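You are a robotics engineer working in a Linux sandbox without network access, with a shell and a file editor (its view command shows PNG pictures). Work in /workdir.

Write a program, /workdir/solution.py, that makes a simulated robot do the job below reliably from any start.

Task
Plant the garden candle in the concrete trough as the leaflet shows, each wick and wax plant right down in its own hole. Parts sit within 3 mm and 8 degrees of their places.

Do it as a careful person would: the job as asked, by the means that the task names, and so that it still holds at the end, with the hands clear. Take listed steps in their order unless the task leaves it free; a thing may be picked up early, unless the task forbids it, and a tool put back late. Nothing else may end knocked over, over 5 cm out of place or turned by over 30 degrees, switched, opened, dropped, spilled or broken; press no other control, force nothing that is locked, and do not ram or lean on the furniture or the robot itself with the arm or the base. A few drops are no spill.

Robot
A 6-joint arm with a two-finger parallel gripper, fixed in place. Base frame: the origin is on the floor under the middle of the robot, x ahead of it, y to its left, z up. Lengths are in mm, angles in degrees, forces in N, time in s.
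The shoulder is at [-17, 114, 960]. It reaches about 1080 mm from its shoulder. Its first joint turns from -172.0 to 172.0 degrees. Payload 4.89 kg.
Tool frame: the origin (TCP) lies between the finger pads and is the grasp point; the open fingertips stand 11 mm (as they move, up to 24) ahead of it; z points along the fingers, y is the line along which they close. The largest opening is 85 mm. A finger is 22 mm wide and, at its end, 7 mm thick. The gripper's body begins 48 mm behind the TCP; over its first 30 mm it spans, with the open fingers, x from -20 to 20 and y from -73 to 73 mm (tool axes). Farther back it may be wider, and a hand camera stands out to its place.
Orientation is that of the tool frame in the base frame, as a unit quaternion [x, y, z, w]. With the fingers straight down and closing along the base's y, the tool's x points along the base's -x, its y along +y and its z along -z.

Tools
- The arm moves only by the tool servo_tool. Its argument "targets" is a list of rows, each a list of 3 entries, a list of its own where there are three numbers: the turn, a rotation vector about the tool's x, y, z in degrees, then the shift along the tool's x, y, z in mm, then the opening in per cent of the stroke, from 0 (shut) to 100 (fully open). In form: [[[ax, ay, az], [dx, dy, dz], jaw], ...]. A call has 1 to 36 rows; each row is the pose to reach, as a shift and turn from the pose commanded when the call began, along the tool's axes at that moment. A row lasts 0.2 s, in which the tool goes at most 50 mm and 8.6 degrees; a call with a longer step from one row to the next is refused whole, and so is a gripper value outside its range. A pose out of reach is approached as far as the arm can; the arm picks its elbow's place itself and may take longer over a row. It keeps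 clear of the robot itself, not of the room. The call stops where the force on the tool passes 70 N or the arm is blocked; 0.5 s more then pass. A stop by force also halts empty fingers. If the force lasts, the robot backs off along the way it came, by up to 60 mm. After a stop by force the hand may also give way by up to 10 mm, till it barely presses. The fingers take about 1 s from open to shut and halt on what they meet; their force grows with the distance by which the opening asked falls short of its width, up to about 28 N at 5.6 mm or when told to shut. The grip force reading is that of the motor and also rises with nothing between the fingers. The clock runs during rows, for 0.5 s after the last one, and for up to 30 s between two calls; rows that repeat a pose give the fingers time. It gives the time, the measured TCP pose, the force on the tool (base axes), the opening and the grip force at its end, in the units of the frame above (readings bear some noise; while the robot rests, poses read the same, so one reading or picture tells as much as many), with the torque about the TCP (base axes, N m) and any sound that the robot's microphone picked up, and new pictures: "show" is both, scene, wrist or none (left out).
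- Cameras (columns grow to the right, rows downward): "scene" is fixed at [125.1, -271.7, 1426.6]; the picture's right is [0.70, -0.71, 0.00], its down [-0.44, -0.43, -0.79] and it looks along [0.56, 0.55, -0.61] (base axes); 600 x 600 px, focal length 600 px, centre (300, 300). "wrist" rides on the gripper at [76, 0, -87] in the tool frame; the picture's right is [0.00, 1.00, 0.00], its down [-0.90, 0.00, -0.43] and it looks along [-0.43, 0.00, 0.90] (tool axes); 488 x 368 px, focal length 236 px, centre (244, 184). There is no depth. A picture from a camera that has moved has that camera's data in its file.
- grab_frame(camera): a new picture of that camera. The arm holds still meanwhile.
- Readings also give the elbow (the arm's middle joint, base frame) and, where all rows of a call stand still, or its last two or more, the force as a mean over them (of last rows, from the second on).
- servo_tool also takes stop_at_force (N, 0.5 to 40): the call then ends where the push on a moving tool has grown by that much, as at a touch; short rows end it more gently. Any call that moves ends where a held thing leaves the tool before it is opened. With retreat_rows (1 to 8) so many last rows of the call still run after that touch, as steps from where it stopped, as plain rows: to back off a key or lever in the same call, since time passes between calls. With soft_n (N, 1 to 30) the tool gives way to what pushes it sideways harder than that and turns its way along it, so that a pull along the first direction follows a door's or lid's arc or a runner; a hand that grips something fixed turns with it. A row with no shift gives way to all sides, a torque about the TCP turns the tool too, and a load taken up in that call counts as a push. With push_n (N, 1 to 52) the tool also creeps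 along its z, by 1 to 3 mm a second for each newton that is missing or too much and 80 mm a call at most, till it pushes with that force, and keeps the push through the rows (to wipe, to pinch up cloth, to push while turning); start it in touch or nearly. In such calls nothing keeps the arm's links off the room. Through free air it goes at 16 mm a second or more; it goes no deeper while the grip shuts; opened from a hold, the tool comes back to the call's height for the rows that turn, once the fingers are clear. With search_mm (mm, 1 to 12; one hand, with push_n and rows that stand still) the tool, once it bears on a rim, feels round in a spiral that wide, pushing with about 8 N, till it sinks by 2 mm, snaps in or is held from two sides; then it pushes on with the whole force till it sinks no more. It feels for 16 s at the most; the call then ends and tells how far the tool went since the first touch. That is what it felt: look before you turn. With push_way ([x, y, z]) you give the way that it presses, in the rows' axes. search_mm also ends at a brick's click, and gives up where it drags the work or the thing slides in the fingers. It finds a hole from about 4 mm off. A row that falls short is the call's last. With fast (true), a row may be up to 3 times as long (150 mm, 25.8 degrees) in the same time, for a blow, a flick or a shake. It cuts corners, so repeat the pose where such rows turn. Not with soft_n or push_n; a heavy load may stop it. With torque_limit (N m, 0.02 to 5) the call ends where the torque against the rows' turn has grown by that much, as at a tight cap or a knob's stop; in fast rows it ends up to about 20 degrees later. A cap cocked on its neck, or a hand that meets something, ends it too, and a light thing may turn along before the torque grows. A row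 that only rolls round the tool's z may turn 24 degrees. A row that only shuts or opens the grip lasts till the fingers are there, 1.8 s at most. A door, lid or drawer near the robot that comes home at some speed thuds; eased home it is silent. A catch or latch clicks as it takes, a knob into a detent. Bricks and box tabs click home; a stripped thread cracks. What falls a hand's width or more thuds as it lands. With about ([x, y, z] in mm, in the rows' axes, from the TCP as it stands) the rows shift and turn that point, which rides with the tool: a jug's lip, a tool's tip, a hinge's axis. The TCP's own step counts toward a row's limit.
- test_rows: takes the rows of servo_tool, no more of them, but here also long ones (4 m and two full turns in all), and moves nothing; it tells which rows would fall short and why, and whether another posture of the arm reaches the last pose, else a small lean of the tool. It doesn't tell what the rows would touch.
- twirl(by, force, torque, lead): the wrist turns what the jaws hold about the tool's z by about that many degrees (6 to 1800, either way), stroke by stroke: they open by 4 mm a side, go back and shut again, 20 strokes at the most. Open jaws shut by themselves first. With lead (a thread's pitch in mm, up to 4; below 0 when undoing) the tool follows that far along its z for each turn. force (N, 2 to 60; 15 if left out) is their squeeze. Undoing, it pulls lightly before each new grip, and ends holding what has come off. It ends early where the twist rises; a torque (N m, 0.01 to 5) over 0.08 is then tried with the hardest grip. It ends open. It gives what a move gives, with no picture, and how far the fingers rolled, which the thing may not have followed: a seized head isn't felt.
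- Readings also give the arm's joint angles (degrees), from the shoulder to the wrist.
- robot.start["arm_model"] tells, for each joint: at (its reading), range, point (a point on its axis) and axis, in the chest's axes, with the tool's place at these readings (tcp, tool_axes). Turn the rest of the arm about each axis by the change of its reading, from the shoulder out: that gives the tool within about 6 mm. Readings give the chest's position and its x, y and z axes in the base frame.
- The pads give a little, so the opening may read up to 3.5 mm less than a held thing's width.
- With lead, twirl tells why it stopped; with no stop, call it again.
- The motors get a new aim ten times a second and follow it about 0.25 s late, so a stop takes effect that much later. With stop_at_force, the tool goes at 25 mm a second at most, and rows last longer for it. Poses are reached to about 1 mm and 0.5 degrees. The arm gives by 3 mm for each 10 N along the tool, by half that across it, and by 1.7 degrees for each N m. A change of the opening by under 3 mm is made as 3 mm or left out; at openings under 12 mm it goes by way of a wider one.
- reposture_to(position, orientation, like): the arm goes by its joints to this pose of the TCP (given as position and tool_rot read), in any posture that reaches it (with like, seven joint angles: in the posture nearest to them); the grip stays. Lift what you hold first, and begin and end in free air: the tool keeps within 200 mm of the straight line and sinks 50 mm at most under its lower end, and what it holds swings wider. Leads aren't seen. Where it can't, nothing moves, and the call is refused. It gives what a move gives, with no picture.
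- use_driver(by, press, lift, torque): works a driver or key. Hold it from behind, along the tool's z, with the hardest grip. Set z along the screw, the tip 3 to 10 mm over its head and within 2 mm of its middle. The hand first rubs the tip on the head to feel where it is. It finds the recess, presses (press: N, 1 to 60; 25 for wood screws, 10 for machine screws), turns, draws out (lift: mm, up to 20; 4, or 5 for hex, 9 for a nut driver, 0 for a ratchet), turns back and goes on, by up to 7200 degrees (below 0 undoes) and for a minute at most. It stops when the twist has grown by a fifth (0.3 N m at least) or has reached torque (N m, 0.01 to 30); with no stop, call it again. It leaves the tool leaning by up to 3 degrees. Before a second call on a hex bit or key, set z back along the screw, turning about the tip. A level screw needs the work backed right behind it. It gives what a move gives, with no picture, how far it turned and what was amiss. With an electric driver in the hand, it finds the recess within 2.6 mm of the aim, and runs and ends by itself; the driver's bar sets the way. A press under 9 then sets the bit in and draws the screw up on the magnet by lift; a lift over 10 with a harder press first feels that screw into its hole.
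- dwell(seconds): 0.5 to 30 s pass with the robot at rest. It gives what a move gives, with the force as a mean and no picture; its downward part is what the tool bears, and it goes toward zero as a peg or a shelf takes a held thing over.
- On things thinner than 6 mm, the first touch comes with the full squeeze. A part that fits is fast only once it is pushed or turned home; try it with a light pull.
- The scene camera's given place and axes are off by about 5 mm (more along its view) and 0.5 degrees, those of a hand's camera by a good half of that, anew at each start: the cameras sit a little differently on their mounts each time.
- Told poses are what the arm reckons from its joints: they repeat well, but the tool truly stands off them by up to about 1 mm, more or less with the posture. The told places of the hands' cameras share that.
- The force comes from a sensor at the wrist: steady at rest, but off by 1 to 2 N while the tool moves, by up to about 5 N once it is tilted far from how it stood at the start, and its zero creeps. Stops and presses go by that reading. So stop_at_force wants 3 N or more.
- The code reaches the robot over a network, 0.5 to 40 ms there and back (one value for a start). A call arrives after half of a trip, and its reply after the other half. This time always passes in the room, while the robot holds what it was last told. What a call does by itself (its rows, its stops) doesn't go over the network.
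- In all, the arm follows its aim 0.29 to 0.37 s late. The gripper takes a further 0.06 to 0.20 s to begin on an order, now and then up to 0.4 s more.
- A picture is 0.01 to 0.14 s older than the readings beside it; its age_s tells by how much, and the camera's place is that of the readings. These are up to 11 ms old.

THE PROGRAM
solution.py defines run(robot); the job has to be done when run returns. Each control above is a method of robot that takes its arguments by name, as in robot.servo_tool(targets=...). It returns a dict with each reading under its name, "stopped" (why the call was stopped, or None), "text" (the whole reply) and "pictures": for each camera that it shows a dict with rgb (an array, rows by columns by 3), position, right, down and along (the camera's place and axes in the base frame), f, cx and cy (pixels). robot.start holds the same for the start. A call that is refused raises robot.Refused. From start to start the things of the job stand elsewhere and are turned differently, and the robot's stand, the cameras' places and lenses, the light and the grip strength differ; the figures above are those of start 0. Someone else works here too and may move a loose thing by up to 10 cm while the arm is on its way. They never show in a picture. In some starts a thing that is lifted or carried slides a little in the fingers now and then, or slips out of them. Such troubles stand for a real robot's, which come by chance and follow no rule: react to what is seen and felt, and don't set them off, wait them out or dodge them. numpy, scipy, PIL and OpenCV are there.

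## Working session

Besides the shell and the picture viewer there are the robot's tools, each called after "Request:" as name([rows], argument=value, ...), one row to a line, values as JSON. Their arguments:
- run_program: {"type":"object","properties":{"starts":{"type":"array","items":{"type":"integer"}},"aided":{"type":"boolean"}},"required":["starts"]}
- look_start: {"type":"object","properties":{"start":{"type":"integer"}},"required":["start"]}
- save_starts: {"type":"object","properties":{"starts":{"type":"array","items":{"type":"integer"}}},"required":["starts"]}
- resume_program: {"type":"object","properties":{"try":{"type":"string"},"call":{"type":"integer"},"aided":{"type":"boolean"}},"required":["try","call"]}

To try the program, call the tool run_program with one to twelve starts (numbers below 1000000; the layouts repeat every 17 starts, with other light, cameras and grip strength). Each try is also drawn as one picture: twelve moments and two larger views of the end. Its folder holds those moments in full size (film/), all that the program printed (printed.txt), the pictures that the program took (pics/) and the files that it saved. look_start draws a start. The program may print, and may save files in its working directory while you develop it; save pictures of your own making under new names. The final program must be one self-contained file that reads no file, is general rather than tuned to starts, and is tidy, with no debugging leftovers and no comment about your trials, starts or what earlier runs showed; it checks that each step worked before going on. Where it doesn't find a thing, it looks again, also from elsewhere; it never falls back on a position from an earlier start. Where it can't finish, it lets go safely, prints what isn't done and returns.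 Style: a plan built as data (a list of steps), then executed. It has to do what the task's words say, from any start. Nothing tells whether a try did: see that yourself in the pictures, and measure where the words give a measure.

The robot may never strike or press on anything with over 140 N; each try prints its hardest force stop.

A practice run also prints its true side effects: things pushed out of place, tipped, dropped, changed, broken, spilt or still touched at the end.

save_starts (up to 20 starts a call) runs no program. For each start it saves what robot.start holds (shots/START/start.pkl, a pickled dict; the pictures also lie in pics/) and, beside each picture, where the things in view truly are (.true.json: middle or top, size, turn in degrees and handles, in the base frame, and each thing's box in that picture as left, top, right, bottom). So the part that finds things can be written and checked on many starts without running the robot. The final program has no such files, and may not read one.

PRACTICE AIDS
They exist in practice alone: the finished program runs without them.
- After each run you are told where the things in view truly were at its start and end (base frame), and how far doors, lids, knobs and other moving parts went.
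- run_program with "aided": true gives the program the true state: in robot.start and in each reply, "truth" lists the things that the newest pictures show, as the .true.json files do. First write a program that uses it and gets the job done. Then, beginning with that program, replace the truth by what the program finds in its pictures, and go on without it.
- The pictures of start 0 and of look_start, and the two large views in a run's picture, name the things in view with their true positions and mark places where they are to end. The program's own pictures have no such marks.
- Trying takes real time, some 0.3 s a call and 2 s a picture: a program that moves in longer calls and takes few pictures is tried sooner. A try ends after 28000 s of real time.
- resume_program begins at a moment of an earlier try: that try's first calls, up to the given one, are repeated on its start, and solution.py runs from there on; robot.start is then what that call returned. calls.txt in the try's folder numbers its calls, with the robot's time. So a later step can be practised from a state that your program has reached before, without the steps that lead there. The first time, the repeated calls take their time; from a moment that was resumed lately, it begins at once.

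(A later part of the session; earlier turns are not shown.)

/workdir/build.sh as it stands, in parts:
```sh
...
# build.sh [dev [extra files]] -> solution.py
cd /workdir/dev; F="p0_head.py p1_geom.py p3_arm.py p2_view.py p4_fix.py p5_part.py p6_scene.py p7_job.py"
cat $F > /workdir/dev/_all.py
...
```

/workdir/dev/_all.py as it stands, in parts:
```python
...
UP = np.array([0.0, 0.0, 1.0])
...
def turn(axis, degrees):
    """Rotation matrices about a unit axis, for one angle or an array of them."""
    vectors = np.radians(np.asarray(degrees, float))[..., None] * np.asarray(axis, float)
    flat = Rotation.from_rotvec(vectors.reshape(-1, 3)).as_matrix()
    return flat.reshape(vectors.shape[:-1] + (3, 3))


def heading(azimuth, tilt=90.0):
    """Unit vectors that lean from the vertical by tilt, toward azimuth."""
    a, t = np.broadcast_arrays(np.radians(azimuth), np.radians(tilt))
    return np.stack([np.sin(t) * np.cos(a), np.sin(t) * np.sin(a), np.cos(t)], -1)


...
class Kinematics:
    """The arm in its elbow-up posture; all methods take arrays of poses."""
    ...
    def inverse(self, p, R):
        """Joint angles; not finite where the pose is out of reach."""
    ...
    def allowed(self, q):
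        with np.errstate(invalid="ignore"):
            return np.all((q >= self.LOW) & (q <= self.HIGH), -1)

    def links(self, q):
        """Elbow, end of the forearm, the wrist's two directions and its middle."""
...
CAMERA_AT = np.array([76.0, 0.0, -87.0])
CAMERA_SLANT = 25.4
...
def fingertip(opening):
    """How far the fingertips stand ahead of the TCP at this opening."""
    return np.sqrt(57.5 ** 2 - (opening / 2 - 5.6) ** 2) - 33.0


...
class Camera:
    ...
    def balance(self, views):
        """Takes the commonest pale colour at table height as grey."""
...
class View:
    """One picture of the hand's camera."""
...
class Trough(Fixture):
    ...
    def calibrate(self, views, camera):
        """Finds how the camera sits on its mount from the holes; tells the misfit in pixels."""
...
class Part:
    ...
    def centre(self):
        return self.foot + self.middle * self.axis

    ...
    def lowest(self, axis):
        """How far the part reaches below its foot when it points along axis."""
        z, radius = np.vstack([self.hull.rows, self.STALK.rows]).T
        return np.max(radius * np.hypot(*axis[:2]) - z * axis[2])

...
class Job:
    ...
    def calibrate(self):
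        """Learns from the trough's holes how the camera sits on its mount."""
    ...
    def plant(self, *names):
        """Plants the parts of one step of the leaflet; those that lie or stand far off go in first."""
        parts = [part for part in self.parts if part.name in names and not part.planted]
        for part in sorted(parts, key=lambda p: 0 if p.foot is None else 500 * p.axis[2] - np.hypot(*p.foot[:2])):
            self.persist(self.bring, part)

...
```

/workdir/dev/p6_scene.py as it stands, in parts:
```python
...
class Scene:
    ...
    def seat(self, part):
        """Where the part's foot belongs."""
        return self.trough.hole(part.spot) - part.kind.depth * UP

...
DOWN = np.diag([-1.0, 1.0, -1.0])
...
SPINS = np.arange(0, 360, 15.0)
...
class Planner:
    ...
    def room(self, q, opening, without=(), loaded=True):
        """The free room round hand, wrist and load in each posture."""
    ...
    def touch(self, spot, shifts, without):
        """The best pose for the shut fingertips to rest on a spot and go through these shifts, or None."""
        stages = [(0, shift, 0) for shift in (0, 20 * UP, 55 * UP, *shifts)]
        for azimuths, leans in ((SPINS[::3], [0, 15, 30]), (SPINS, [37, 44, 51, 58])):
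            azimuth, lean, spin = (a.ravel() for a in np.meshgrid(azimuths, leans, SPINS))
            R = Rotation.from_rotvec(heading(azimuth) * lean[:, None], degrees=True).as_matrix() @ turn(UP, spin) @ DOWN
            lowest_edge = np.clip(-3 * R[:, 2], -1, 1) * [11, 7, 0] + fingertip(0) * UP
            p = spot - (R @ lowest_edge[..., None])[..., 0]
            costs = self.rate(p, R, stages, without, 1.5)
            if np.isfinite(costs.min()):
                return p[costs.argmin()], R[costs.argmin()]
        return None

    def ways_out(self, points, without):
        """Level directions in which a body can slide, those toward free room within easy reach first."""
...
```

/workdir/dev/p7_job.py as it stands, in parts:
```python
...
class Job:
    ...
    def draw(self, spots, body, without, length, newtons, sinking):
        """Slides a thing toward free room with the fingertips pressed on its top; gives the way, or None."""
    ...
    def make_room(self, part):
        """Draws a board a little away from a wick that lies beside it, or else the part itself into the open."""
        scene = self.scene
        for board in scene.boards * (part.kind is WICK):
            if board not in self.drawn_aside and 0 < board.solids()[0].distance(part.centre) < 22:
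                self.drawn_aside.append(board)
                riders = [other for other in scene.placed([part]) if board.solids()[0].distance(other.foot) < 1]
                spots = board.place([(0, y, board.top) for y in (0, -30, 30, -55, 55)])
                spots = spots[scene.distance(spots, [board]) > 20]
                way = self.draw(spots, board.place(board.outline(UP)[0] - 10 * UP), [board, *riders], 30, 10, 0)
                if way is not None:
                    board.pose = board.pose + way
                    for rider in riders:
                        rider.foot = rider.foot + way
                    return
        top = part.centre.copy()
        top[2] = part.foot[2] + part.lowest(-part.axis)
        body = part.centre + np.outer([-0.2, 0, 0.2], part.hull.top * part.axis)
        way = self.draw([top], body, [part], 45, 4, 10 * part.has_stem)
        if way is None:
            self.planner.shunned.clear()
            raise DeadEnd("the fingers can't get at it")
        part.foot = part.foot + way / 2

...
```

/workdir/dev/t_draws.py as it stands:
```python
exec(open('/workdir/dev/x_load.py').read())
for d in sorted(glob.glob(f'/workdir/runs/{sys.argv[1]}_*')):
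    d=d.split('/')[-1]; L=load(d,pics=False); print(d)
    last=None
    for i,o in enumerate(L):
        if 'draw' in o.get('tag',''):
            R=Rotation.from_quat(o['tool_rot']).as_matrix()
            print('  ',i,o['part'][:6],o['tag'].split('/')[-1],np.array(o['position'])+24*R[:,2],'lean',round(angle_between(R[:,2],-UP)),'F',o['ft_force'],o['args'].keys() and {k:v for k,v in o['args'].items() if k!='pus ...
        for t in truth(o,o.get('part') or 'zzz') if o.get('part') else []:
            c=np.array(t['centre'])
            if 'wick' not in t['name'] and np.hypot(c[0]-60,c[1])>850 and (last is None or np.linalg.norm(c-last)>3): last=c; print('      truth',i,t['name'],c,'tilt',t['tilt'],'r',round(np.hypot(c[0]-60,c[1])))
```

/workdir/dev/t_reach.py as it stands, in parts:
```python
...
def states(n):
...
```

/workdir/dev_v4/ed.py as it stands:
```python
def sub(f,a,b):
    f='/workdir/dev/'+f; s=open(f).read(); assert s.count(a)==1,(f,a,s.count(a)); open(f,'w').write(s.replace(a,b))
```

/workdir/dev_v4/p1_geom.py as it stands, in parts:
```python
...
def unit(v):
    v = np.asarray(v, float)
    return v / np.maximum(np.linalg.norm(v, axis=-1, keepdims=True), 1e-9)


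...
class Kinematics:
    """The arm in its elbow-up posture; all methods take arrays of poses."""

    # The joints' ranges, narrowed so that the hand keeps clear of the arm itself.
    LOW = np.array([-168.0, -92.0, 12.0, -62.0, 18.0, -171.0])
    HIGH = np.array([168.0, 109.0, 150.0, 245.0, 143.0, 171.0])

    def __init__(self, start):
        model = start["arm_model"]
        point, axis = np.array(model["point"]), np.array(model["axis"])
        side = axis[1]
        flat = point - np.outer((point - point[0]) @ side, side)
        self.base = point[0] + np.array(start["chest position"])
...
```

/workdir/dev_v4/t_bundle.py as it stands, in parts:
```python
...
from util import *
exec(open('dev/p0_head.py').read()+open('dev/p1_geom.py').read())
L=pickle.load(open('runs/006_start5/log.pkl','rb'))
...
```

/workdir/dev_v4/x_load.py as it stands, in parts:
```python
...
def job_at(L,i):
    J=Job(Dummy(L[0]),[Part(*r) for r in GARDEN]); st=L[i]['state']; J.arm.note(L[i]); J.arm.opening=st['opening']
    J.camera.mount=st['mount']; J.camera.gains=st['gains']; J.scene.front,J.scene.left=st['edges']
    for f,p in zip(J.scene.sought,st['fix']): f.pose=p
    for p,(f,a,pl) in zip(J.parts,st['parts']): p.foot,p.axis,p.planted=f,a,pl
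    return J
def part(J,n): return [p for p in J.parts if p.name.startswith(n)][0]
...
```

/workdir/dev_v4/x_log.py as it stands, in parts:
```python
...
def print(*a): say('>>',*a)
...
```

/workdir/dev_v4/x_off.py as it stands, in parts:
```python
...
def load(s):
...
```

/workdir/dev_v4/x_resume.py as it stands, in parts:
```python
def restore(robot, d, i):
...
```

Request:
run_program(starts=[0], aided=true)

```text
start 0: the program ran to its end; ended at 30 s after 17 calls; force stops 0; side effects: none; picture: runs/027_start0/film.png
truly, at the start (base frame, mm): concrete candle trough middle [816.0, 220.0, 763.0], turned -95.0 degrees; tall wax cactus middle [687.0, 313.0, 775.0], turned 107.0 degrees; purple wax rosette middle [606.0, -72.0, 759.0], turned 71.0 degrees; round wax cactus middle [966.0, 495.0, 764.0], turned -84.0 degrees; orange wax rosette middle [646.0, 401.0, 759.0], turned -171.0 degrees; pink wax bloom middle [589.0, 205.0, 759.0], turned 123.0 degrees; teal wax rosette middle [745.0, -61.0, 756.0], turned -35.0 degrees; yellow wax bloom middle [659.0, 195.0, 759.0], turned -174.0 degrees; wooden tube wick middle [733.0, 532.0, 771.0], turned -84.0 degrees; wooden tube wick middle [739.0, 475.0, 771.0], turned -84.0 degrees; plant board middle [736.0, 504.0, 750.0], turned -84.0 degrees
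truly, at the end (base frame, mm): concrete candle trough middle [816.0, 220.0, 763.0], turned -95.0 degrees; tall wax cactus middle [687.0, 313.0, 775.0], turned 107.0 degrees; purple wax rosette middle [606.0, -72.0, 759.0], turned 71.0 degrees; round wax cactus middle [966.0, 495.0, 764.0], turned -84.0 degrees; orange wax rosette middle [646.0, 401.0, 759.0], turned -171.0 degrees; pink wax bloom middle [589.0, 205.0, 759.0], turned 123.0 degrees; teal wax rosette middle [745.0, -61.0, 756.0], turned -35.0 degrees; yellow wax bloom middle [659.0, 195.0, 759.0], turned -174.0 degrees; wooden tube wick middle [733.0, 532.0, 771.0], turned -84.0 degrees; wooden tube wick middle [739.0, 475.0, 771.0], turned -84.0 degrees; garden candle leaflet middle [1062.0, 189.0, 873.0], turned -104.0 degrees
20 True [ 1.000e-01  5.600e+01  2.000e+01  1.099e+02  8.000e+01 -6.030e+01] [-0.1  0.7 -0.4] 5.3 [-0.44  0.99 -0.02]
12 True [ 1.000e-01  5.960e+01  1.280e+01  1.066e+02  8.030e+01 -5.980e+01] [-0.3  0.1  0.6] 6.5 [-0.05  0.35 -0.07]
8 True [ -0.2  61.1   9.9 105.2  79.3 -60.1] [ 0.2 -0.  -0.3] 7.5 [-0.25 -0.41  0.87]
6 True [ 1.00e-01  6.22e+01  7.60e+00  1.04e+02  8.03e+01 -5.98e+01] [-0.5  0.5  0.1] 8.6 [-0.04 -0.04  0.61]
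5 True [  0.   62.7   6.8 103.7  80.3 -59.9] [ 0.2 -0.5 -0.5] 9.7 [ 0.17 -0.72 -0.06]
4 True [-1.000e-01  6.420e+01  3.400e+00  1.014e+02  7.960e+01 -6.020e+01] [-0.5 -0.2  0.1] 11.6 [-0.28  0.22  0.61]
3 True [-1.000e-01  6.540e+01  1.100e+00  1.004e+02  7.960e+01 -6.020e+01] [ 0.1 -0.1  0.3] 12.7 [-0.07  0.12 -0.14]
8 True [  0.   64.7   2.5 101.2  80.  -59.6] [1.9 0.7 0.3] 13.8 [ 0.13 -0.67 -0.41]
20 True [  0.   56.1  19.8 109.7  80.1 -60.5] [-0.2 -0.7 -0.3] 14.8 [ 0.01  0.32 -0.51]
[0, 0, 10] True [  0.   63.5   3.8 101.8  80.1 -59.8] [-1.2 -0.7  9.2] [1.2, -0.9, 1.2]
[0, 0, 0] True [  0.2  64.3   3.3 101.8  80.4 -59.9] [1.5 0.1 0.7] [1.1, -0.8, 1.7]
[-20, 0, 0] True [  0.2  53.1  25.5 112.7  80.4 -59.8] [-20.    0.4  -0.5] [1.4, -1.1, 1.6]
[0, 0, 0] True [  0.2  61.6   8.8 104.5  80.4 -59.9] [-0.7 -0.1 -0.5] [1.2, -0.9, 1.5]
[3, 0, 0] True [ 1.000e-01  6.470e+01  2.600e+00  1.015e+02  8.040e+01 -5.990e+01] [ 2.1 -0.1 -0.6] [1.3, -0.7, 1.8]
[-20, 0, 0] True [  0.2  53.5  24.5 112.1  80.4 -59.9] [-19.2   0.4   1. ] [1.6, -0.9, 1.1]
```

```bash
cd /workdir && python - <<'E' && ./build.sh dev && time OMP_NUM_THREADS=1 python dev/t_reach.py '.D' && OMP_NUM_THREADS=1 python dev/t_far.py | grep -v "^    "
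exec(open('dev/ed.py').read())
sub('p1_geom.py',"LOW = np.array([-168.0, -92.0, 12.0,","LOW = np.array([-168.0, -92.0, 5.0,")
sub('p6_scene.py',"""        for azimuths, leans in ((SPINS[::3], [0, 15, 30]), (SPINS, [37, 44, 51, 58])):
            azimuth, lean, spin = (a.ravel() for a in np.meshgrid(azimuths, leans, SPINS))
""","""        for azimuths, leans, spins in ((SPINS[::3], [0, 15, 30], SPINS), (range(0, 360, 5), range(34, 71, 2), SPINS[::3])):
            azimuth, lean, spin = (a.ravel() for a in np.meshgrid(azimuths, leans, spins))
""")
sub('p7_job.py',"""        way = self.draw([top], body, [part], 45, 4, 10 * part.has_stem)
""","""        near_side = top - 6 * unit((top - self.arm.kin.base) * [1, 1, 0])
        way = self.draw([top] + [near_side] * part.has_stem, body, [part], 45, 4, 10 * part.has_stem)
""")
E
```

```text
1849 ../solution.pymultiprocessing.pool.RemoteTraceback: 
"""
Traceback (most recent call last):
  File "/workdir/dev/t_reach.py", line 34, in one
    out.append((n,name,d,a,c.round(),round(angle_between(axis,UP)),round(np.hypot(c[0]-60,c[1])),round(S.distance(pts,[P]).min()),verdict(J,P)))
                                                                                                                                  ~~~~~~~^^^^^
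  File "/workdir/dev/t_reach.py", line 20, in verdict
    try: J.make_room(P)
         ~~~~~~~~~~~^^^
  File "<string>", line 1635, in make_room
TypeError: can't multiply sequence by non-int of type 'numpy.bool'
"""

The above exception was the direct cause of the following exception:

Traceback (most recent call last):
  File "/workdir/dev/t_reach.py", line 39, in <module>
    with mp.Pool(2) as p: R=sum(p.map(one,range(17),1),[])
                                ~~~~~^^^^^^^^^^^^^^^^^
TypeError: can't multiply sequence by non-int of type 'numpy.bool'

real	0m2.191s
user	0m3.427s
sys	0m0.161s
```

```bash
cd /workdir && python - <<'E' && ./build.sh dev && time OMP_NUM_THREADS=1 python dev/t_reach.py '.D' && OMP_NUM_THREADS=1 python dev/t_far.py | grep -v "^    "; awk 'length>120' dev/_all.py
exec(open('dev/ed.py').read())
sub('p7_job.py',"""        way = self.draw([top] + [near_side] * part.has_stem, body, [part], 45, 4, 10 * part.has_stem)
""","""        way = self.draw([top, near_side] if part.has_stem else [top], body, [part], 45, 4, 10 * part.has_stem)
""")
sub('p6_scene.py',"""        for azimuths, leans, spins in ((SPINS[::3], [0, 15, 30], SPINS), (range(0, 360, 5), range(34, 71, 2), SPINS[::3])):
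            azimuth, lean, spin = (a.ravel() for a in np.meshgrid(azimuths, leans, spins))
""","""        for choices in ((SPINS[::3], [0, 15, 30], SPINS), (range(0, 360, 5), range(34, 71, 2), SPINS[::3])):
            azimuth, lean, spin = (a.ravel() for a in np.meshgrid(*choices))
""")
E
```

```text
1849 ../solution.py
0 round cactus 55 0 [1020.  509.  760.] 175 1086 72 .
0 round cactus 55 30 [1006.  533.  760.] 175 1086 97 D
0 round cactus 55 60 [981. 548. 760.] 175 1072 115 D
0 round cactus 55 330 [1020.  480.  760.] 175 1073 44 D
0 round cactus 100 0 [1067.  495.  760.] 175 1122 65 .
0 round cactus 100 30 [1053.  545.  760.] 175 1133 111 .
0 round cactus 100 60 [1017.  581.  760.] 175 1119 144 .
0 round cactus 100 90 [967. 595. 760.] 175 1084 133 D
0 round cactus 100 330 [1053.  445.  760.] 175 1088 14 .
6 round cactus 100 330 [980. 342. 768.] 0 981 14 D
8 yellow bloom 100 30 [966. 546. 755.] 131 1058 143 D
8 yellow bloom 100 300 [929. 410. 755.] 131 961 11 D
13 yellow bloom 55 0 [932. 637. 758.] 50 1080 81 .
13 yellow bloom 55 30 [918. 662. 758.] 50 1083 108 .
13 yellow bloom 55 60 [893. 676. 758.] 50 1073 126 D
13 yellow bloom 55 300 [918. 584. 758.] 50 1038 31 D
13 yellow bloom 55 330 [932. 609. 758.] 50 1063 53 D
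13 yellow bloom 100 0 [979. 623. 758.] 50 1110 68 .
13 yellow bloom 100 30 [966. 673. 758.] 50 1128 115 .
13 yellow bloom 100 60 [929. 709. 758.] 50 1122 153 .
13 yellow bloom 100 90 [879. 723. 758.] 50 1092 160 .
13 yellow bloom 100 330 [966. 573. 758.] 50 1071 18 .
14 purple rosette 100 30 [908.   8. 756.] 132 848 20 .
16 orange rosette 55 330 [937. 473. 765.] 0 996 6 D
16 orange rosette 100 0 [984. 487. 765.] 0 1044 21 D
16 orange rosette 100 30 [970. 537. 765.] 0 1057 70 r
{'H': 0, 'r': 1, 'D': 12, '.': 13}
0 round cactus (1025, 483) r 1079 D ['left ', 'right']
0 round cactus (1006, 533) r 1086 . ['left ', 'right']
0 round cactus (967, 595) r 1085 D ['left ', 'right']
0 round cactus (1053, 445) r 1088 . ['left ', 'right']
13 yellow bloom (877, 698) r 1075 D ['left ', 'right', 'tall ', 'purpl', 'round', 'orang', 'pink ', 'teal ']
13 yellow bloom (932, 609) r 1064 D ['left ', 'right', 'tall ', 'purpl', 'round', 'orang', 'pink ', 'teal ']
13 yellow bloom (932, 637) r 1080 . ['left ', 'right', 'tall ', 'purpl', 'round', 'orang', 'pink ', 'teal ']
13 yellow bloom (879, 723) r 1092 . ['left ', 'right', 'tall ', 'purpl', 'round', 'orang', 'pink ', 'teal ']
13 yellow bloom (966, 573) r 1072 . ['left ', 'right', 'tall ', 'purpl', 'round', 'orang', 'pink ', 'teal ']
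14 purple rosette (908, 8) r 848 . ['left ', 'right']
real	0m14.138s
user	0m24.434s
sys	0m1.121s
```

```bash
cd /workdir && cat dev/x_resume.py dev/e_drag.py | head -60; sed -n 55,70p runs/026_start0/trace.txt | cut -c1-170; head -5 runs/026_start0/calls.txt; sed -n 60,68p runs/026_start0/calls.txt
```

```text
def restore(robot, d, i):
    L=pickle.load(open(f'/workdir/runs/{d}/log.pkl','rb')); st=L[i]['state']
    robot.start.setdefault('arm_model',L[0]['arm_model'])
    J=Job(robot,[Part(*r) for r in GARDEN]); J.arm.opening=st['opening']
    J.camera.mount=st['mount']; J.camera.gains=st['gains']; J.scene.front,J.scene.left=st['edges']
    for f,p in zip(J.scene.sought,st['fix']): f.pose=p
    for p,(f,a,pl) in zip(J.parts,st['parts']): p.foot,p.axis,p.planted=f,a,pl
    return J


def tell(J,names):
    for t in J.arm.reply.get('truth') or []:
        if 'centre' in t and any(n in t['name'] for n in names): say('   ',t['name'],t['centre'],t.get('yaw'),t.get('tilt')); r=t
    return r
def drag(self,top,way,n,spin=0,names=()):
    J=self; arm=J.arm; arm.opening=0
    R=turn(UP,spin)@DOWN; p=np.array(top,float)+fingertip(0)*UP
    J.go(arm.kin.inverse(p+55*UP,R),show=True); tell(J,names)
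    arm.follow(arm.line(p+10*UP,R)); arm.follow(arm.line(p-20*UP,R,2),stop_at_force=3)
    arm.send(arm.line(arm.p+np.array(way,float),step=3),push_n=n,push_way=(-UP@arm.R).tolist(),show='wrist'); tell(J,names)
    arm.follow(arm.line(arm.p+60*UP,step=10),show=True); return tell(J,names)
Job.drag=drag
def run(robot):
    J=restore(robot,'010_start12',147); names=('teal',)
    J.parts[7].foot=None
    t=J.drag([641,201,782],[20,-35,0],4,names=names)
    for w in ([0,40,0],[10,40,0],[-10,-40,0]):
        t=J.drag([*t['centre'][:2],782],w,4,names=names)
#52 left w bring/shift/insert t 148.6 cpu 0.0 [806.4, 268.5, 816.8] tilt 0 F [0.0, 0.1, 1.3] w 7.6   
#53 left w bring/shift/insert t 150.9 cpu 0.0 [806.9, 268.7, 816.7] tilt 0 F [-3.4, -0.5, 15.5] w 7.6   
#54 left w shift/insert/let_go t 152.4 cpu 0.0 [807.0, 268.5, 815.6] tilt 0 F [0.0, 0.1, 0.3] w 15.6   
#55 left w shift/insert/let_go t 154.2 cpu 0.0 [806.1, 268.2, 853.6] tilt 0 F [-0.2, 0.0, -0.5] w 15.6   
#56 left w bring/press_home/reach_over t 155.7 cpu 0.0 [806.3, 268.2, 897.3] tilt 0 F [0.3, 0.2, -0.6] w 0.0 P  
#57 left w bring/press_home/feel_down t 156.8 cpu 0.0 [806.7, 268.4, 856.0] tilt 0 F [-0.2, 0.1, 0.5] w 0.0   
#58 left w bring/press_home/feel_down t 159.6 cpu 0.0 [806.8, 268.3, 841.1] tilt 0 F [0.1, 0.1, 1.0] w 0.0  stopped in row 10: the force on the tool changed by as much as
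#59 left w persist/bring/press_home t 161.9 cpu 0.0 [807.2, 268.2, 840.8] tilt 0 F [-1.5, 0.9, 14.8] w 0.0   
>> press height -1.4
#60 left w persist/bring/press_home t 163.3 cpu 0.0 [806.2, 267.7, 879.0] tilt 0 F [0.0, 0.1, -0.2] w 0.0   
#61 round  examine/close_views/look_at t 165.6 cpu 0.1 [942.0, 448.8, 829.4] tilt 25 F [0.5, -0.7, 0.7] w 0.0 P  
#62 round  bring/examine/close_views t 168.3 cpu 0.2 [942.1, 448.5, 829.7] tilt 25 F [0.7, -0.6, 0.8] w 0.0 P  
#63 round  examine/close_views/look_at t 173.2 cpu 0.1 [963.5, 447.5, 816.3] tilt 34 F [0.8, -0.7, 1.1] w 0.0   
#64 round  examine/close_views/look_at t 176.9 cpu 0.0 [974.7, 442.2, 811.9] tilt 40 F [0.8, -0.2, 1.3] w 0.0 P  
#65 round  examine/close_views/look_at t 182.5 cpu 0.4 [985.6, 460.2, 833.1] tilt 36 F [1.4, -1.0, 1.2] w 0.0   
#66 round  examine/close_views/look_at t 186.2 cpu 0.0 [972.5, 465.4, 814.1] tilt 47 F [1.8, -1.6, 1.7] w 0.0 P  
1 1.9 s servo_tool
2 4.5 s servo_tool
3 7.2 s servo_tool
4 9.3 s servo_tool
5 12.2 s servo_tool
60 163.3 s servo_tool
61 165.6 s servo_tool
62 168.3 s servo_tool
63 173.2 s servo_tool
64 176.9 s servo_tool
65 182.5 s servo_tool
66 186.2 s servo_tool
67 190.6 s servo_tool
68 193.3 s servo_tool
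```

```bash
cd /workdir && cat > dev/mk_5113.py <<'E'
__name__='x'
exec(open('/workdir/dev/t_reach.py').read())
import json
L=states(13)['yellow bloom']; J=job_at(L,1); S=J.scene
def view(f):
    j=json.load(open(f[:-3]+'json')); j['rgb']=cv2.imread(f)[...,::-1].copy()
    A=np.stack([j['right'],j['down'],j['along']],1); c,s=np.cos(np.radians(CAMERA_SLANT)),np.sin(np.radians(CAMERA_SLANT))
    R=Rotation.from_matrix(A@np.array([[0,-c,-s],[1,0,0],[0,-s,c]]).T).as_matrix()
    return View({'pictures':{'wrist':j},'clock':0,'joint angles':np.zeros(7),'width':85,'tool_rot':Rotation.from_matrix(R).as_quat(),'position':j['position']-R@CAMERA_AT},J.camera)
F=sorted(glob.glob('/workdir/runs/025_start5113/pics/*_wrist.png'))
J.camera.mount=np.zeros(6); J.camera.balance([view(f) for f in F[1:9]])
print(F[9:13],S.trough.calibrate([view(f) for f in F[9:13]],J.camera),J.camera.mount,J.camera.gains,S.trough.pose)
st=copy.deepcopy(L[1]['state']); st['mount']=J.camera.mount; st['gains']=J.camera.gains; st['fix'][0]=S.trough.pose
st['parts']=[(S.seat(p),UP,True) for p in J.parts[:-1]]+[(np.array([880,622,740.]),UP,False)]; st['opening']=0
os.makedirs('/workdir/runs/999_fake',exist_ok=True); pickle.dump([L[0],{'state':st}],open('/workdir/runs/999_fake/log.pkl','wb'))
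E
python dev/mk_5113.py; cat > dev/e_far.py <<'E'


def run(robot):
    J = restore(robot, *(('999_fake', 1) if robot.start['clock'] > 500 else ('026_start0', 62)))
    J.plant('yellow bloom' if robot.start['clock'] > 500 else 'round cactus')
    print('planted', [p.name for p in J.parts if p.planted])
E
./build.sh dev x_resume.py e_far.py
```

```text
['/workdir/runs/025_start5113/pics/012_wrist.png', '/workdir/runs/025_start5113/pics/014_wrist.png', '/workdir/runs/025_start5113/pics/017_wrist.png', '/workdir/runs/025_start5113/pics/020_wrist.png'] 0.1612837624515768 [ 2.  -2.5 -3.9  0.5 -0.1 -0.2] [1. 1. 1.] [723.4 308.9 269.1]
1865 ../solution.py
```

Request:
resume_program(try="026_start0", call=62, aided=true)

```text
start 0: the program ran to its end; ended at 229 s after 15 calls; force stops 0; side effects: none; picture: runs/028_start0/film.png
truly, at the start (base frame, mm): concrete candle trough middle [816.0, 220.0, 763.0], turned -95.0 degrees; tall wax cactus middle [687.0, 313.0, 775.0], turned 107.0 degrees; purple wax rosette middle [606.0, -72.0, 759.0], turned 71.0 degrees; round wax cactus middle [966.0, 495.0, 764.0], turned -84.0 degrees; orange wax rosette middle [646.0, 401.0, 759.0], turned -171.0 degrees; pink wax bloom middle [589.0, 205.0, 759.0], turned 123.0 degrees; teal wax rosette middle [745.0, -61.0, 756.0], turned -35.0 degrees; yellow wax bloom middle [659.0, 195.0, 759.0], turned -174.0 degrees; wooden tube wick middle [733.0, 532.0, 771.0], turned -84.0 degrees; wooden tube wick middle [739.0, 475.0, 771.0], turned -84.0 degrees; plant board middle [736.0, 504.0, 750.0], turned -84.0 degrees
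truly, at the end (base frame, mm): concrete candle trough middle [816.0, 220.0, 763.0], turned -95.0 degrees; tall wax cactus middle [687.0, 313.0, 775.0], turned 107.0 degrees; purple wax rosette middle [606.0, -72.0, 759.0], turned 71.0 degrees; round wax cactus middle [1025.0, 483.0, 759.0], turned -111.0 degrees; pink wax bloom middle [589.0, 205.0, 759.0], turned 123.0 degrees; teal wax rosette middle [745.0, -61.0, 756.0], turned -35.0 degrees; yellow wax bloom middle [659.0, 195.0, 759.0], turned -174.0 degrees; wooden tube wick middle [798.0, 175.0, 792.0], turned -113.0 degrees; wooden tube wick middle [807.0, 268.0, 792.0], turned -103.0 degrees; garden candle leaflet middle [1062.0, 189.0, 873.0], turned -104.0 degrees
>> planted ['left wick', 'right wick']
```

Request:
resume_program(try="025_start5113", call=271, aided=true)

```text
start 5113: the program ran to its end; ended at 914 s after 61 calls; force stops 0; side effects: none; picture: runs/029_start5113/film.png
truly, at the start (base frame, mm): concrete candle trough middle [723.0, 309.0, 763.0], turned -91.0 degrees; tall wax cactus middle [844.0, 280.0, 775.0], turned 103.0 degrees; purple wax rosette middle [582.0, 134.0, 759.0], turned -144.0 degrees; round wax cactus middle [581.0, 349.0, 764.0], turned -66.0 degrees; orange wax rosette middle [566.0, 425.0, 759.0], turned -118.0 degrees; pink wax bloom middle [592.0, -56.0, 758.0], turned 86.0 degrees; teal wax rosette middle [739.0, -50.0, 760.0], turned 137.0 degrees; yellow wax bloom middle [880.0, 622.0, 759.0], turned 107.0 degrees; wooden tube wick middle [711.0, 541.0, 771.0], turned -89.0 degrees; wooden tube wick middle [711.0, 483.0, 771.0], turned -89.0 degrees; plant board middle [728.0, 57.0, 750.0], turned -102.0 degrees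; blue taper box middle [648.0, -100.0, 753.0], turned 2.0 degrees; pink melt box middle [623.0, -185.0, 757.0], turned -4.0 degrees
truly, at the end (base frame, mm): concrete candle trough middle [723.0, 309.0, 763.0], turned -91.0 degrees; purple wax rosette middle [751.0, 336.0, 787.0], turned -143.0 degrees; round wax cactus middle [750.0, 281.0, 792.0], turned 9.0 degrees; orange wax rosette middle [749.0, 229.0, 787.0], turned 77.0 degrees; pink wax bloom middle [699.0, 402.0, 787.0], turned 150.0 degrees; teal wax rosette middle [697.0, 310.0, 787.0], turned -75.0 degrees; yellow wax bloom middle [696.0, 216.0, 787.0], turned -149.0 degrees; wooden tube wick middle [709.0, 262.0, 792.0], turned -89.0 degrees; wooden tube wick middle [710.0, 356.0, 792.0], turned -119.0 degrees; plant board middle [728.0, 57.0, 750.0], turned -102.0 degrees; plant board middle [711.0, 512.0, 750.0], turned -89.0 degrees; garden candle leaflet middle [1011.0, 331.0, 873.0], turned -80.0 degrees; blue taper box middle [648.0, -100.0, 753.0], turned 2.0 degrees; white votive box middle [808.0, -155.0, 760.0], turned -82.0 degrees; pink melt box middle [623.0, -185.0, 757.0], turned -4.0 degrees
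truly, parts that move: brown carton left bottom flap turns from 90 (shut) to 0 (open) degrees: 0 at the start, 0 to 0 on the way, 0 at the end; brown carton front bottom flap turns from 90 (shut) to 0 (open) degrees: 0 at the start, 0 to 0 on the way, 0 at the end; brown carton left wall turns from 90 (shut) to 0 (open) degrees: 2 at the start, 2 to 2 on the way, 2 at the end; brown carton left top flap turns from 90 (shut) to 0 (open) degrees: 0 at the start, 0 to 0 on the way, 0 at the end
>> planted ['left wick', 'right wick', 'tall cactus', 'purple rosette', 'round cactus', 'orange rosette', 'pink bloom', 'teal rosette', 'yellow bloom']
```

```bash
cd /workdir && python dev/t_draws.py 029; grep ">>" runs/029_start5113/trace.txt; cut -c1-170 runs/028_start0/trace.txt
```

```text
029_start5113
      truth 1 yellow wax bloom [877. 698. 759.] tilt 132 r 1075
   6 yellow reach_over [881.4 693.6 836.9] lean 48 F [0.9, -0.7, -1.3] dict_keys([]) 
   7 yellow feel_down [881.6 693.3 796.9] lean 48 F [0.8, -0.4, -0.7] dict_keys([]) 
   8 yellow feel_down [880.5 692.8 774.4] lean 48 F [0.0, 0.0, -0.7] {'stop_at_force': 4} stopped in row 14: the force on the tool
   9 yellow draw [841.7 669.8 756. ] lean 48 F [0.5, 0.2, -1.2] {'push_n': 4} 
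      truth 9 yellow wax bloom [869. 698. 759.] tilt 132 r 1068
   10 yellow draw [841.3 669.6 806.5] lean 48 F [0.9, -0.8, -1.2] dict_keys([]) 
   17 yellow reach_over [872.7 694.9 830.5] lean 40 F [0.4, 0.3, -0.9] dict_keys([]) 
   18 yellow reach_over [871.8 700.6 835.8] lean 42 F [-0.2, -0.6, -0.7] dict_keys([]) 
   19 yellow feel_down [873.1 700.8 795.7] lean 42 F [0.6, 0.2, -0.4] dict_keys([]) 
   20 yellow feel_down [873.3 700.2 774.5] lean 42 F [-0.2, -0.3, -0.5] {'stop_at_force': 4} stopped in row 14: the force on the tool
   21 yellow draw [841.2 668.4 759. ] lean 42 F [0.2, 0.2, -0.6] {'push_n': 4} 
      truth 21 yellow wax bloom [855. 689. 756.] tilt 90 r 1052
   22 yellow draw [841.1 668.2 808.4] lean 42 F [0.7, -0.2, -1.5] dict_keys([]) 
      truth 34 yellow wax bloom [856. 689. 792.] tilt 90 r 1053
>> move yellow bloom [876.9 700.7 755.3] tilt 133.0 DRAW
>> move yellow bloom [869.5 700.6 755.1] tilt 131.0 DRAW
>> move yellow bloom [856.8 691.4 757.1] tilt 88.0 k 172  rest 62.0
>> move yellow bloom [573.9 143.7 757.4] tilt 56.0 k 63  rest None
>> press height -1.0
>> planted ['left wick', 'right wick', 'tall cactus', 'purple rosette', 'round cactus', 'orange rosette', 'pink bloom', 'teal rosette', 'yellow bloom']
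#1 round  examine/close_views/look_at t 170.3 cpu 0.1 [978.6, 440.6, 814.1] tilt 31 F [0.6, -0.4, 1.2] w 0.0 P  
#2 round  bring/examine/close_views t 172.9 cpu 0.2 [978.6, 440.6, 813.9] tilt 31 F [0.6, -0.6, 1.1] w 0.0 P  
#3 round  examine/close_views/look_at t 178.0 cpu 0.1 [988.3, 463.5, 830.9] tilt 37 F [1.2, -1.2, 1.2] w 0.0   
#4 round  examine/close_views/look_at t 180.3 cpu 0.0 [989.9, 470.4, 832.8] tilt 40 F [1.3, -1.0, 1.1] w 0.0 P  
#5 round  examine/close_views/look_at t 186.7 cpu 0.3 [972.6, 464.8, 815.1] tilt 47 F [1.6, -1.6, 1.9] w 0.0 P  
>> move round cactus [1026.9  481.9  757.1] tilt 122.0 DRAW
>> round cactus: the fingers can't get at it
#6 round  examine/close_views/look_at t 191.6 cpu 1.6 [981.9, 439.7, 810.3] tilt 31 F [1.2, -1.1, 1.6] w 0.0 P  
#7 round  bring/examine/close_views t 194.2 cpu 0.2 [981.9, 439.7, 810.2] tilt 31 F [1.2, -1.2, 1.8] w 0.0 P  
#8 round  examine/close_views/look_at t 199.6 cpu 0.1 [989.0, 464.6, 829.9] tilt 38 F [1.2, -1.1, 1.3] w 0.0   
#9 round  examine/close_views/look_at t 201.6 cpu 0.0 [990.2, 469.6, 833.4] tilt 40 F [1.2, -1.2, 1.2] w 0.0 P  
#10 round  examine/close_views/look_at t 208.0 cpu 0.3 [972.6, 464.9, 815.1] tilt 47 F [1.6, -1.5, 1.8] w 0.0 P  
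>> move round cactus [1026.6  481.9  757.1] tilt 121.0 DRAW
>> round cactus: the fingers can't get at it
#11 round  examine/close_views/look_at t 212.8 cpu 1.6 [981.5, 440.4, 809.8] tilt 31 F [1.3, -0.6, 1.8] w 0.0 P  
#12 round  bring/examine/close_views t 215.5 cpu 0.2 [981.5, 440.4, 809.7] tilt 31 F [1.1, -0.6, 1.6] w 0.0 P  
#13 round  examine/close_views/look_at t 220.8 cpu 0.1 [989.1, 464.2, 831.2] tilt 38 F [1.1, -1.1, 1.3] w 0.0   
#14 round  examine/close_views/look_at t 222.9 cpu 0.0 [990.8, 469.6, 833.2] tilt 40 F [1.2, -0.9, 1.6] w 0.0 P  
#15 round  examine/close_views/look_at t 229.2 cpu 0.3 [972.4, 465.1, 815.5] tilt 47 F [1.7, -1.5, 2.1] w 0.0 P  
>> move round cactus [1026.9  481.9  757.1] tilt 121.0 DRAW
>> round cactus: the fingers can't get at it
>> planted ['left wick', 'right wick']
```

```bash
cd /workdir && cat dev/e_block.py; sed -n 60,85p runs/015_start11/trace.txt | cut -c1-230; python - <<'E'
exec(open('/workdir/dev/x_load.py').read())
L=load('015_start11',False); K=Kinematics(L[0])
for i in (66,67,68,69):
    q=np.delete(L[i]['joint angles'],2); el,end,side,u,mid=K.links(q); fw=unit(end-el); dn=np.cross(side,fw)
    print(i,q,end,L[i]['text'][:0],L[i]['stopped'])
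    T={t['name']:t for o in L[:i+3] for t in o.get('truth') or [] if 'size' in t}
    for n,t in T.items():
        d=np.array(t['centre'])-end
        if np.linalg.norm(d)<260: print('    ',n,t['centre'],t['size'],t.get('tilt'),'along %.0f side %.0f down %.0f'%(d@fw,d@side,d@dn),'u %.0f'%(d@u))
E
```

```text
def exp(self):
    arm=self.arm; robot=self.robot
    def rep(n): print(n,arm.reply['torque'],arm.reply['stopped'],arm.q)
    o=robot.grab_frame(camera='scene'); cv2.imwrite('s0.png',o['pictures']['scene']['rgb'][...,::-1]); rep('start')
    for k in range(4):
        arm.push(15,arm.still(2)); rep('push')
    arm.push(15,arm.still(8)); rep('push')
    o=robot.grab_frame(camera='scene'); cv2.imwrite('s1.png',o['pictures']['scene']['rgb'][...,::-1])
def run(robot): exp(restore(robot,'015_start11',67))
#54 left w bring/examine/close_views t 172.3 cpu 0.2 [749.0, 319.3, 862.5] tilt 3 F [-0.2, -0.3, 0.5] w 0.0 P  
#55 left w examine/close_views/look_at t 176.3 cpu 0.2 [722.4, 360.8, 824.7] tilt 55 F [-1.0, -1.7, 0.9] w 0.0 P  
#56 left w examine/close_views/look_at t 182.5 cpu 0.3 [715.1, 324.9, 843.4] tilt 47 F [-2.1, -1.3, 2.1] w 0.0 P  
>> move left wick [769.6 307.7 785.3] tilt 89.0 k 103  rest None
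#57 left w bring/shift/pick t 187.6 cpu 1.1 [785.6, 330.8, 851.1] tilt 21 F [0.4, -0.5, -0.1] w 20.7 P  
#58 left w bring/shift/pick t 188.5 cpu 0.1 [781.9, 326.5, 837.1] tilt 21 F [-0.1, 0.0, 0.0] w 20.7   
#59 left w bring/shift/pick t 190.3 cpu 0.0 [776.4, 316.5, 808.8] tilt 22 F [0.2, 0.0, 0.1] w 20.7   
#60 left w bring/shift/pick t 191.1 cpu 0.0 [775.8, 317.1, 810.0] tilt 21 F [0.1, -0.9, -0.3] w 20.7   
#61 left w bring/shift/pick t 192.3 cpu 0.0 [775.8, 317.1, 810.0] tilt 21 F [0.3, -0.7, -0.3] w 7.5   
#62 left w bring/shift/pick t 193.7 cpu 0.0 [776.0, 317.9, 844.3] tilt 21 F [0.2, -0.2, -0.2] w 7.5   
#63 left w insert/find_hole/look_at t 197.5 cpu 0.2 [709.1, 345.2, 846.7] tilt 35 F [-1.7, -1.7, 1.4] w 7.5 P  
#64 left w bring/shift/insert t 202.5 cpu 0.2 [742.7, 309.7, 839.1] tilt 65 F [-2.4, -2.0, 1.2] w 7.5   
#65 left w bring/shift/insert t 203.7 cpu 0.0 [740.5, 306.1, 838.3] tilt 67 F [-2.3, -1.5, 1.3] w 7.5   
#66 left w bring/shift/insert t 204.6 cpu 0.0 [739.7, 306.5, 830.3] tilt 67 F [-2.5, -2.6, 2.2] w 7.5   
#67 left w bring/shift/insert t 208.0 cpu 0.0 [740.7, 307.0, 804.3] tilt 67 F [-2.8, -1.3, 2.2] w 7.5   
#68 left w bring/shift/insert t 209.7 cpu 0.0 [742.2, 308.8, 805.0] tilt 67 F [-7.4, -5.0, 0.2] w 8.2  stopped in row 7: the arm was blocked (forearm on something outside);  
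#69 left w shift/insert/let_go t 211.6 cpu 0.0 [742.3, 309.0, 806.4] tilt 67 F [-2.3, -1.8, 2.0] w 16.7   
#70 left w shift/insert/let_go t 213.2 cpu 0.0 [713.1, 338.2, 821.4] tilt 67 F [-2.5, -2.0, 1.5] w 16.7   
#71 left w bring/press_home/reach_over t 218.6 cpu 0.0 [766.2, 295.4, 878.7] tilt 17 F [-0.9, -1.0, 0.8] w 0.0   
#72 left w bring/press_home/reach_over t 221.2 cpu 0.0 [757.7, 289.9, 897.0] tilt 0 F [-0.4, -0.2, 0.7] w 0.0 P  
#73 left w bring/press_home/feel_down t 222.3 cpu 0.0 [756.8, 289.8, 855.9] tilt 0 F [-0.5, -0.3, 0.5] w 0.0   
#74 left w bring/press_home/feel_down t 224.7 cpu 0.0 [757.1, 290.2, 841.7] tilt 0 F [-0.7, -0.4, 4.3] w 0.0   
>> press height -0.5
#75 left w persist/bring/press_home t 226.1 cpu 0.0 [756.7, 288.7, 884.7] tilt 0 F [-0.3, -0.3, 0.1] w 0.0   
#76 right  examine/close_views/look_at t 228.2 cpu 0.1 [716.4, 457.4, 849.6] tilt 3 F [-0.4, -0.9, 0.4] w 0.0 P  
#77 right  bring/examine/close_views t 230.8 cpu 0.2 [716.5, 457.3, 849.6] tilt 3 F [-0.3, -0.6, 0.6] w 0.0 P  
66 [ 30.7  58.3  84.1 172.7 153.6  56.6] [576.6 306.5 872.7]  None
     concrete candle trough [772.0, 243.0, 763.0] [250.0, 120.0, 46.0] 0 along 170 side -154 down -41 u 62
     purple wax rosette [606.0, 159.0, 760.0] [38.0, 38.0, 39.0] 134 along 59 side -142 down 108 u -100
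     round wax cactus [568.0, 465.0, 764.0] [34.0, 34.0, 48.0] 0 along 131 side 141 down 8 u 9
     pink wax bloom [651.0, 230.0, 759.0] [34.0, 34.0, 39.0] 0 along 105 side -104 down 50 u -36
     yellow wax bloom [574.0, 309.0, 760.0] [34.0, 34.0, 39.0] 5 along 89 side 3 down 70 u -58
     wooden tube wick [740.0, 457.0, 771.0] [8.0, 8.0, 52.0] 0 along 213 side 46 down -110 u 136
67 [ 30.6  61.1  83.3 175.5 153.2  55.7] [576.7 305.4 846.6]  None
     concrete candle trough [772.0, 243.0, 763.0] [250.0, 120.0, 46.0] 0 along 147 side -153 down -62 u 74
     purple wax rosette [606.0, 159.0, 760.0] [38.0, 38.0, 39.0] 134 along 42 side -141 down 90 u -87
     round wax cactus [568.0, 465.0, 764.0] [34.0, 34.0, 48.0] 0 along 110 side 142 down -12 u 21
     pink wax bloom [651.0, 230.0, 759.0] [34.0, 34.0, 39.0] 0 along 86 side -103 down 30 u -23
     yellow wax bloom [574.0, 308.0, 760.0] [34.0, 34.0, 39.0] 5 along 70 side 4 down 51 u -46
     wooden tube wick [740.0, 457.0, 771.0] [8.0, 8.0, 52.0] 0 along 188 side 47 down -133 u 147
68 [ 30.7  61.6  82.5 175.5 153.6  56.6] [579.1 308.  844.5]  stopped in row 7: the arm was blocked (forearm on something outside); the commanded pose is now the measured one
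     concrete candle trough [772.0, 243.0, 763.0] [250.0, 120.0, 46.0] 0 along 144 side -154 down -60 u 71
     purple wax rosette [606.0, 159.0, 760.0] [38.0, 38.0, 39.0] 134 along 37 side -142 down 92 u -89
     round wax cactus [568.0, 465.0, 764.0] [34.0, 34.0, 48.0] 0 along 107 side 141 down -10 u 18
     pink wax bloom [651.0, 230.0, 759.0] [34.0, 34.0, 39.0] 0 along 82 side -104 down 32 u -26
     yellow wax bloom [573.0, 307.0, 759.0] [34.0, 34.0, 39.0] 0 along 66 side 2 down 55 u -49
     wooden tube wick [740.0, 457.0, 771.0] [8.0, 8.0, 52.0] 0 along 185 side 46 down -131 u 145
69 [ 30.7  61.4  82.7 175.7 153.6  56.6] [578.5 307.7 845.8]  None
     concrete candle trough [772.0, 243.0, 763.0] [250.0, 120.0, 46.0] 0 along 145 side -154 down -59 u 70
     purple wax rosette [606.0, 159.0, 760.0] [38.0, 38.0, 39.0] 134 along 39 side -142 down 93 u -89
     round wax cactus [568.0, 465.0, 764.0] [34.0, 34.0, 48.0] 0 along 108 side 141 down -10 u 18
     pink wax bloom [651.0, 230.0, 759.0] [34.0, 34.0, 39.0] 0 along 84 side -104 down 33 u -26
     yellow wax bloom [573.0, 307.0, 759.0] [34.0, 34.0, 39.0] 0 along 67 side 2 down 55 u -50
     wooden tube wick [740.0, 457.0, 771.0] [8.0, 8.0, 52.0] 0 along 187 side 46 down -130 u 144
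```

```bash
cd /workdir && cat > dev/t_far2.py <<'E'
__name__='x'
exec(open('/workdir/dev/t_reach.py').read())
L=load('028_start0',False); L[0]['arm_model']=states(0)['left wick'][0]['arm_model']
J=job_at(L,6); S=J.scene; PL=J.planner; P=part(J,'round'); K=J.arm.kin
top=P.centre.copy(); top[2]=P.foot[2]+P.lowest(-P.axis); print(P.foot,P.axis,top)
body = P.centre + np.outer([-0.2, 0, 0.2], P.hull.top * P.axis)
ways=PL.ways_out(body,[P])[:8]; print(np.array(ways))
azimuth, lean, spin = (a.ravel() for a in np.meshgrid(np.arange(0,360,5), np.arange(34,71,2), SPINS[::3]))
R = Rotation.from_rotvec(heading(azimuth) * lean[:, None], degrees=True).as_matrix() @ turn(UP, spin) @ DOWN
e = np.clip(-3 * R[:, 2], -1, 1) * [11, 7, 0] + fingertip(0) * UP
for near in (0,6,9):
  p = top -near*unit((top-K.base)*[1,1,0]) - (R @ e[..., None])[..., 0]
  for way in ways[:8:3]:
    rooms=[]
    for sh in [0,20*UP,55*UP]+[k*(45*way-10*UP) for k in (.3,.6,1)]:
        q=K.inverse(p+sh,R); al=K.allowed(q); r=np.full(len(p),-99.); r[al]=PL.room(q[al],0,[P]); rooms.append(r)
    rooms=np.array(rooms); j=rooms.min(0).argmax(); print(near,way,rooms[:,j],lean[j],azimuth[j],'best at spot',rooms[0].max().round(1))
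E
OMP_NUM_THREADS=1 python dev/t_far2.py
```

```text
[1003.6  487.2  771.8] [ 0.8 -0.2 -0.5] [1026.9  481.9  776.3]
[[-0.9  0.5  0. ]
 [-1.   0.3  0. ]
 [-1.   0.   0. ]
 [-0.7  0.7  0. ]
 [-1.  -0.3  0. ]
 [-0.9 -0.5  0. ]
 [-0.5  0.9  0. ]
 [-0.3  1.   0. ]]
0 [-0.9  0.5  0. ] [ -3.2  16.8  30.   -7.1 -10.7 -15.3] 48 305 best at spot -3.2
0 [-0.7  0.7  0. ] [ -3.2  16.8  30.   -6.9 -10.4 -14.9] 48 305 best at spot -3.2
0 [-0.5  0.9  0. ] [ -3.2  16.8  30.   -6.5  -9.7 -14. ] 48 305 best at spot -3.2
6 [-0.9  0.5  0. ] [11.6 30.  30.   7.7  4.1 -0.5] 44 305 best at spot 11.6
6 [-0.7  0.7  0. ] [11.6 30.  30.   7.9  4.4 -0.1] 44 305 best at spot 11.6
6 [-0.5  0.9  0. ] [11.6 30.  30.   8.3  5.   0.7] 44 305 best at spot 11.6
9 [-0.9  0.5  0. ] [19.8 30.  30.  15.9 12.4  7.8] 42 300 best at spot 19.8
9 [-0.7  0.7  0. ] [19.8 30.  30.  16.2 12.7  8.3] 42 300 best at spot 19.8
9 [-0.5  0.9  0. ] [19.8 30.  30.  16.6 13.4  9.1] 42 300 best at spot 19.8
```

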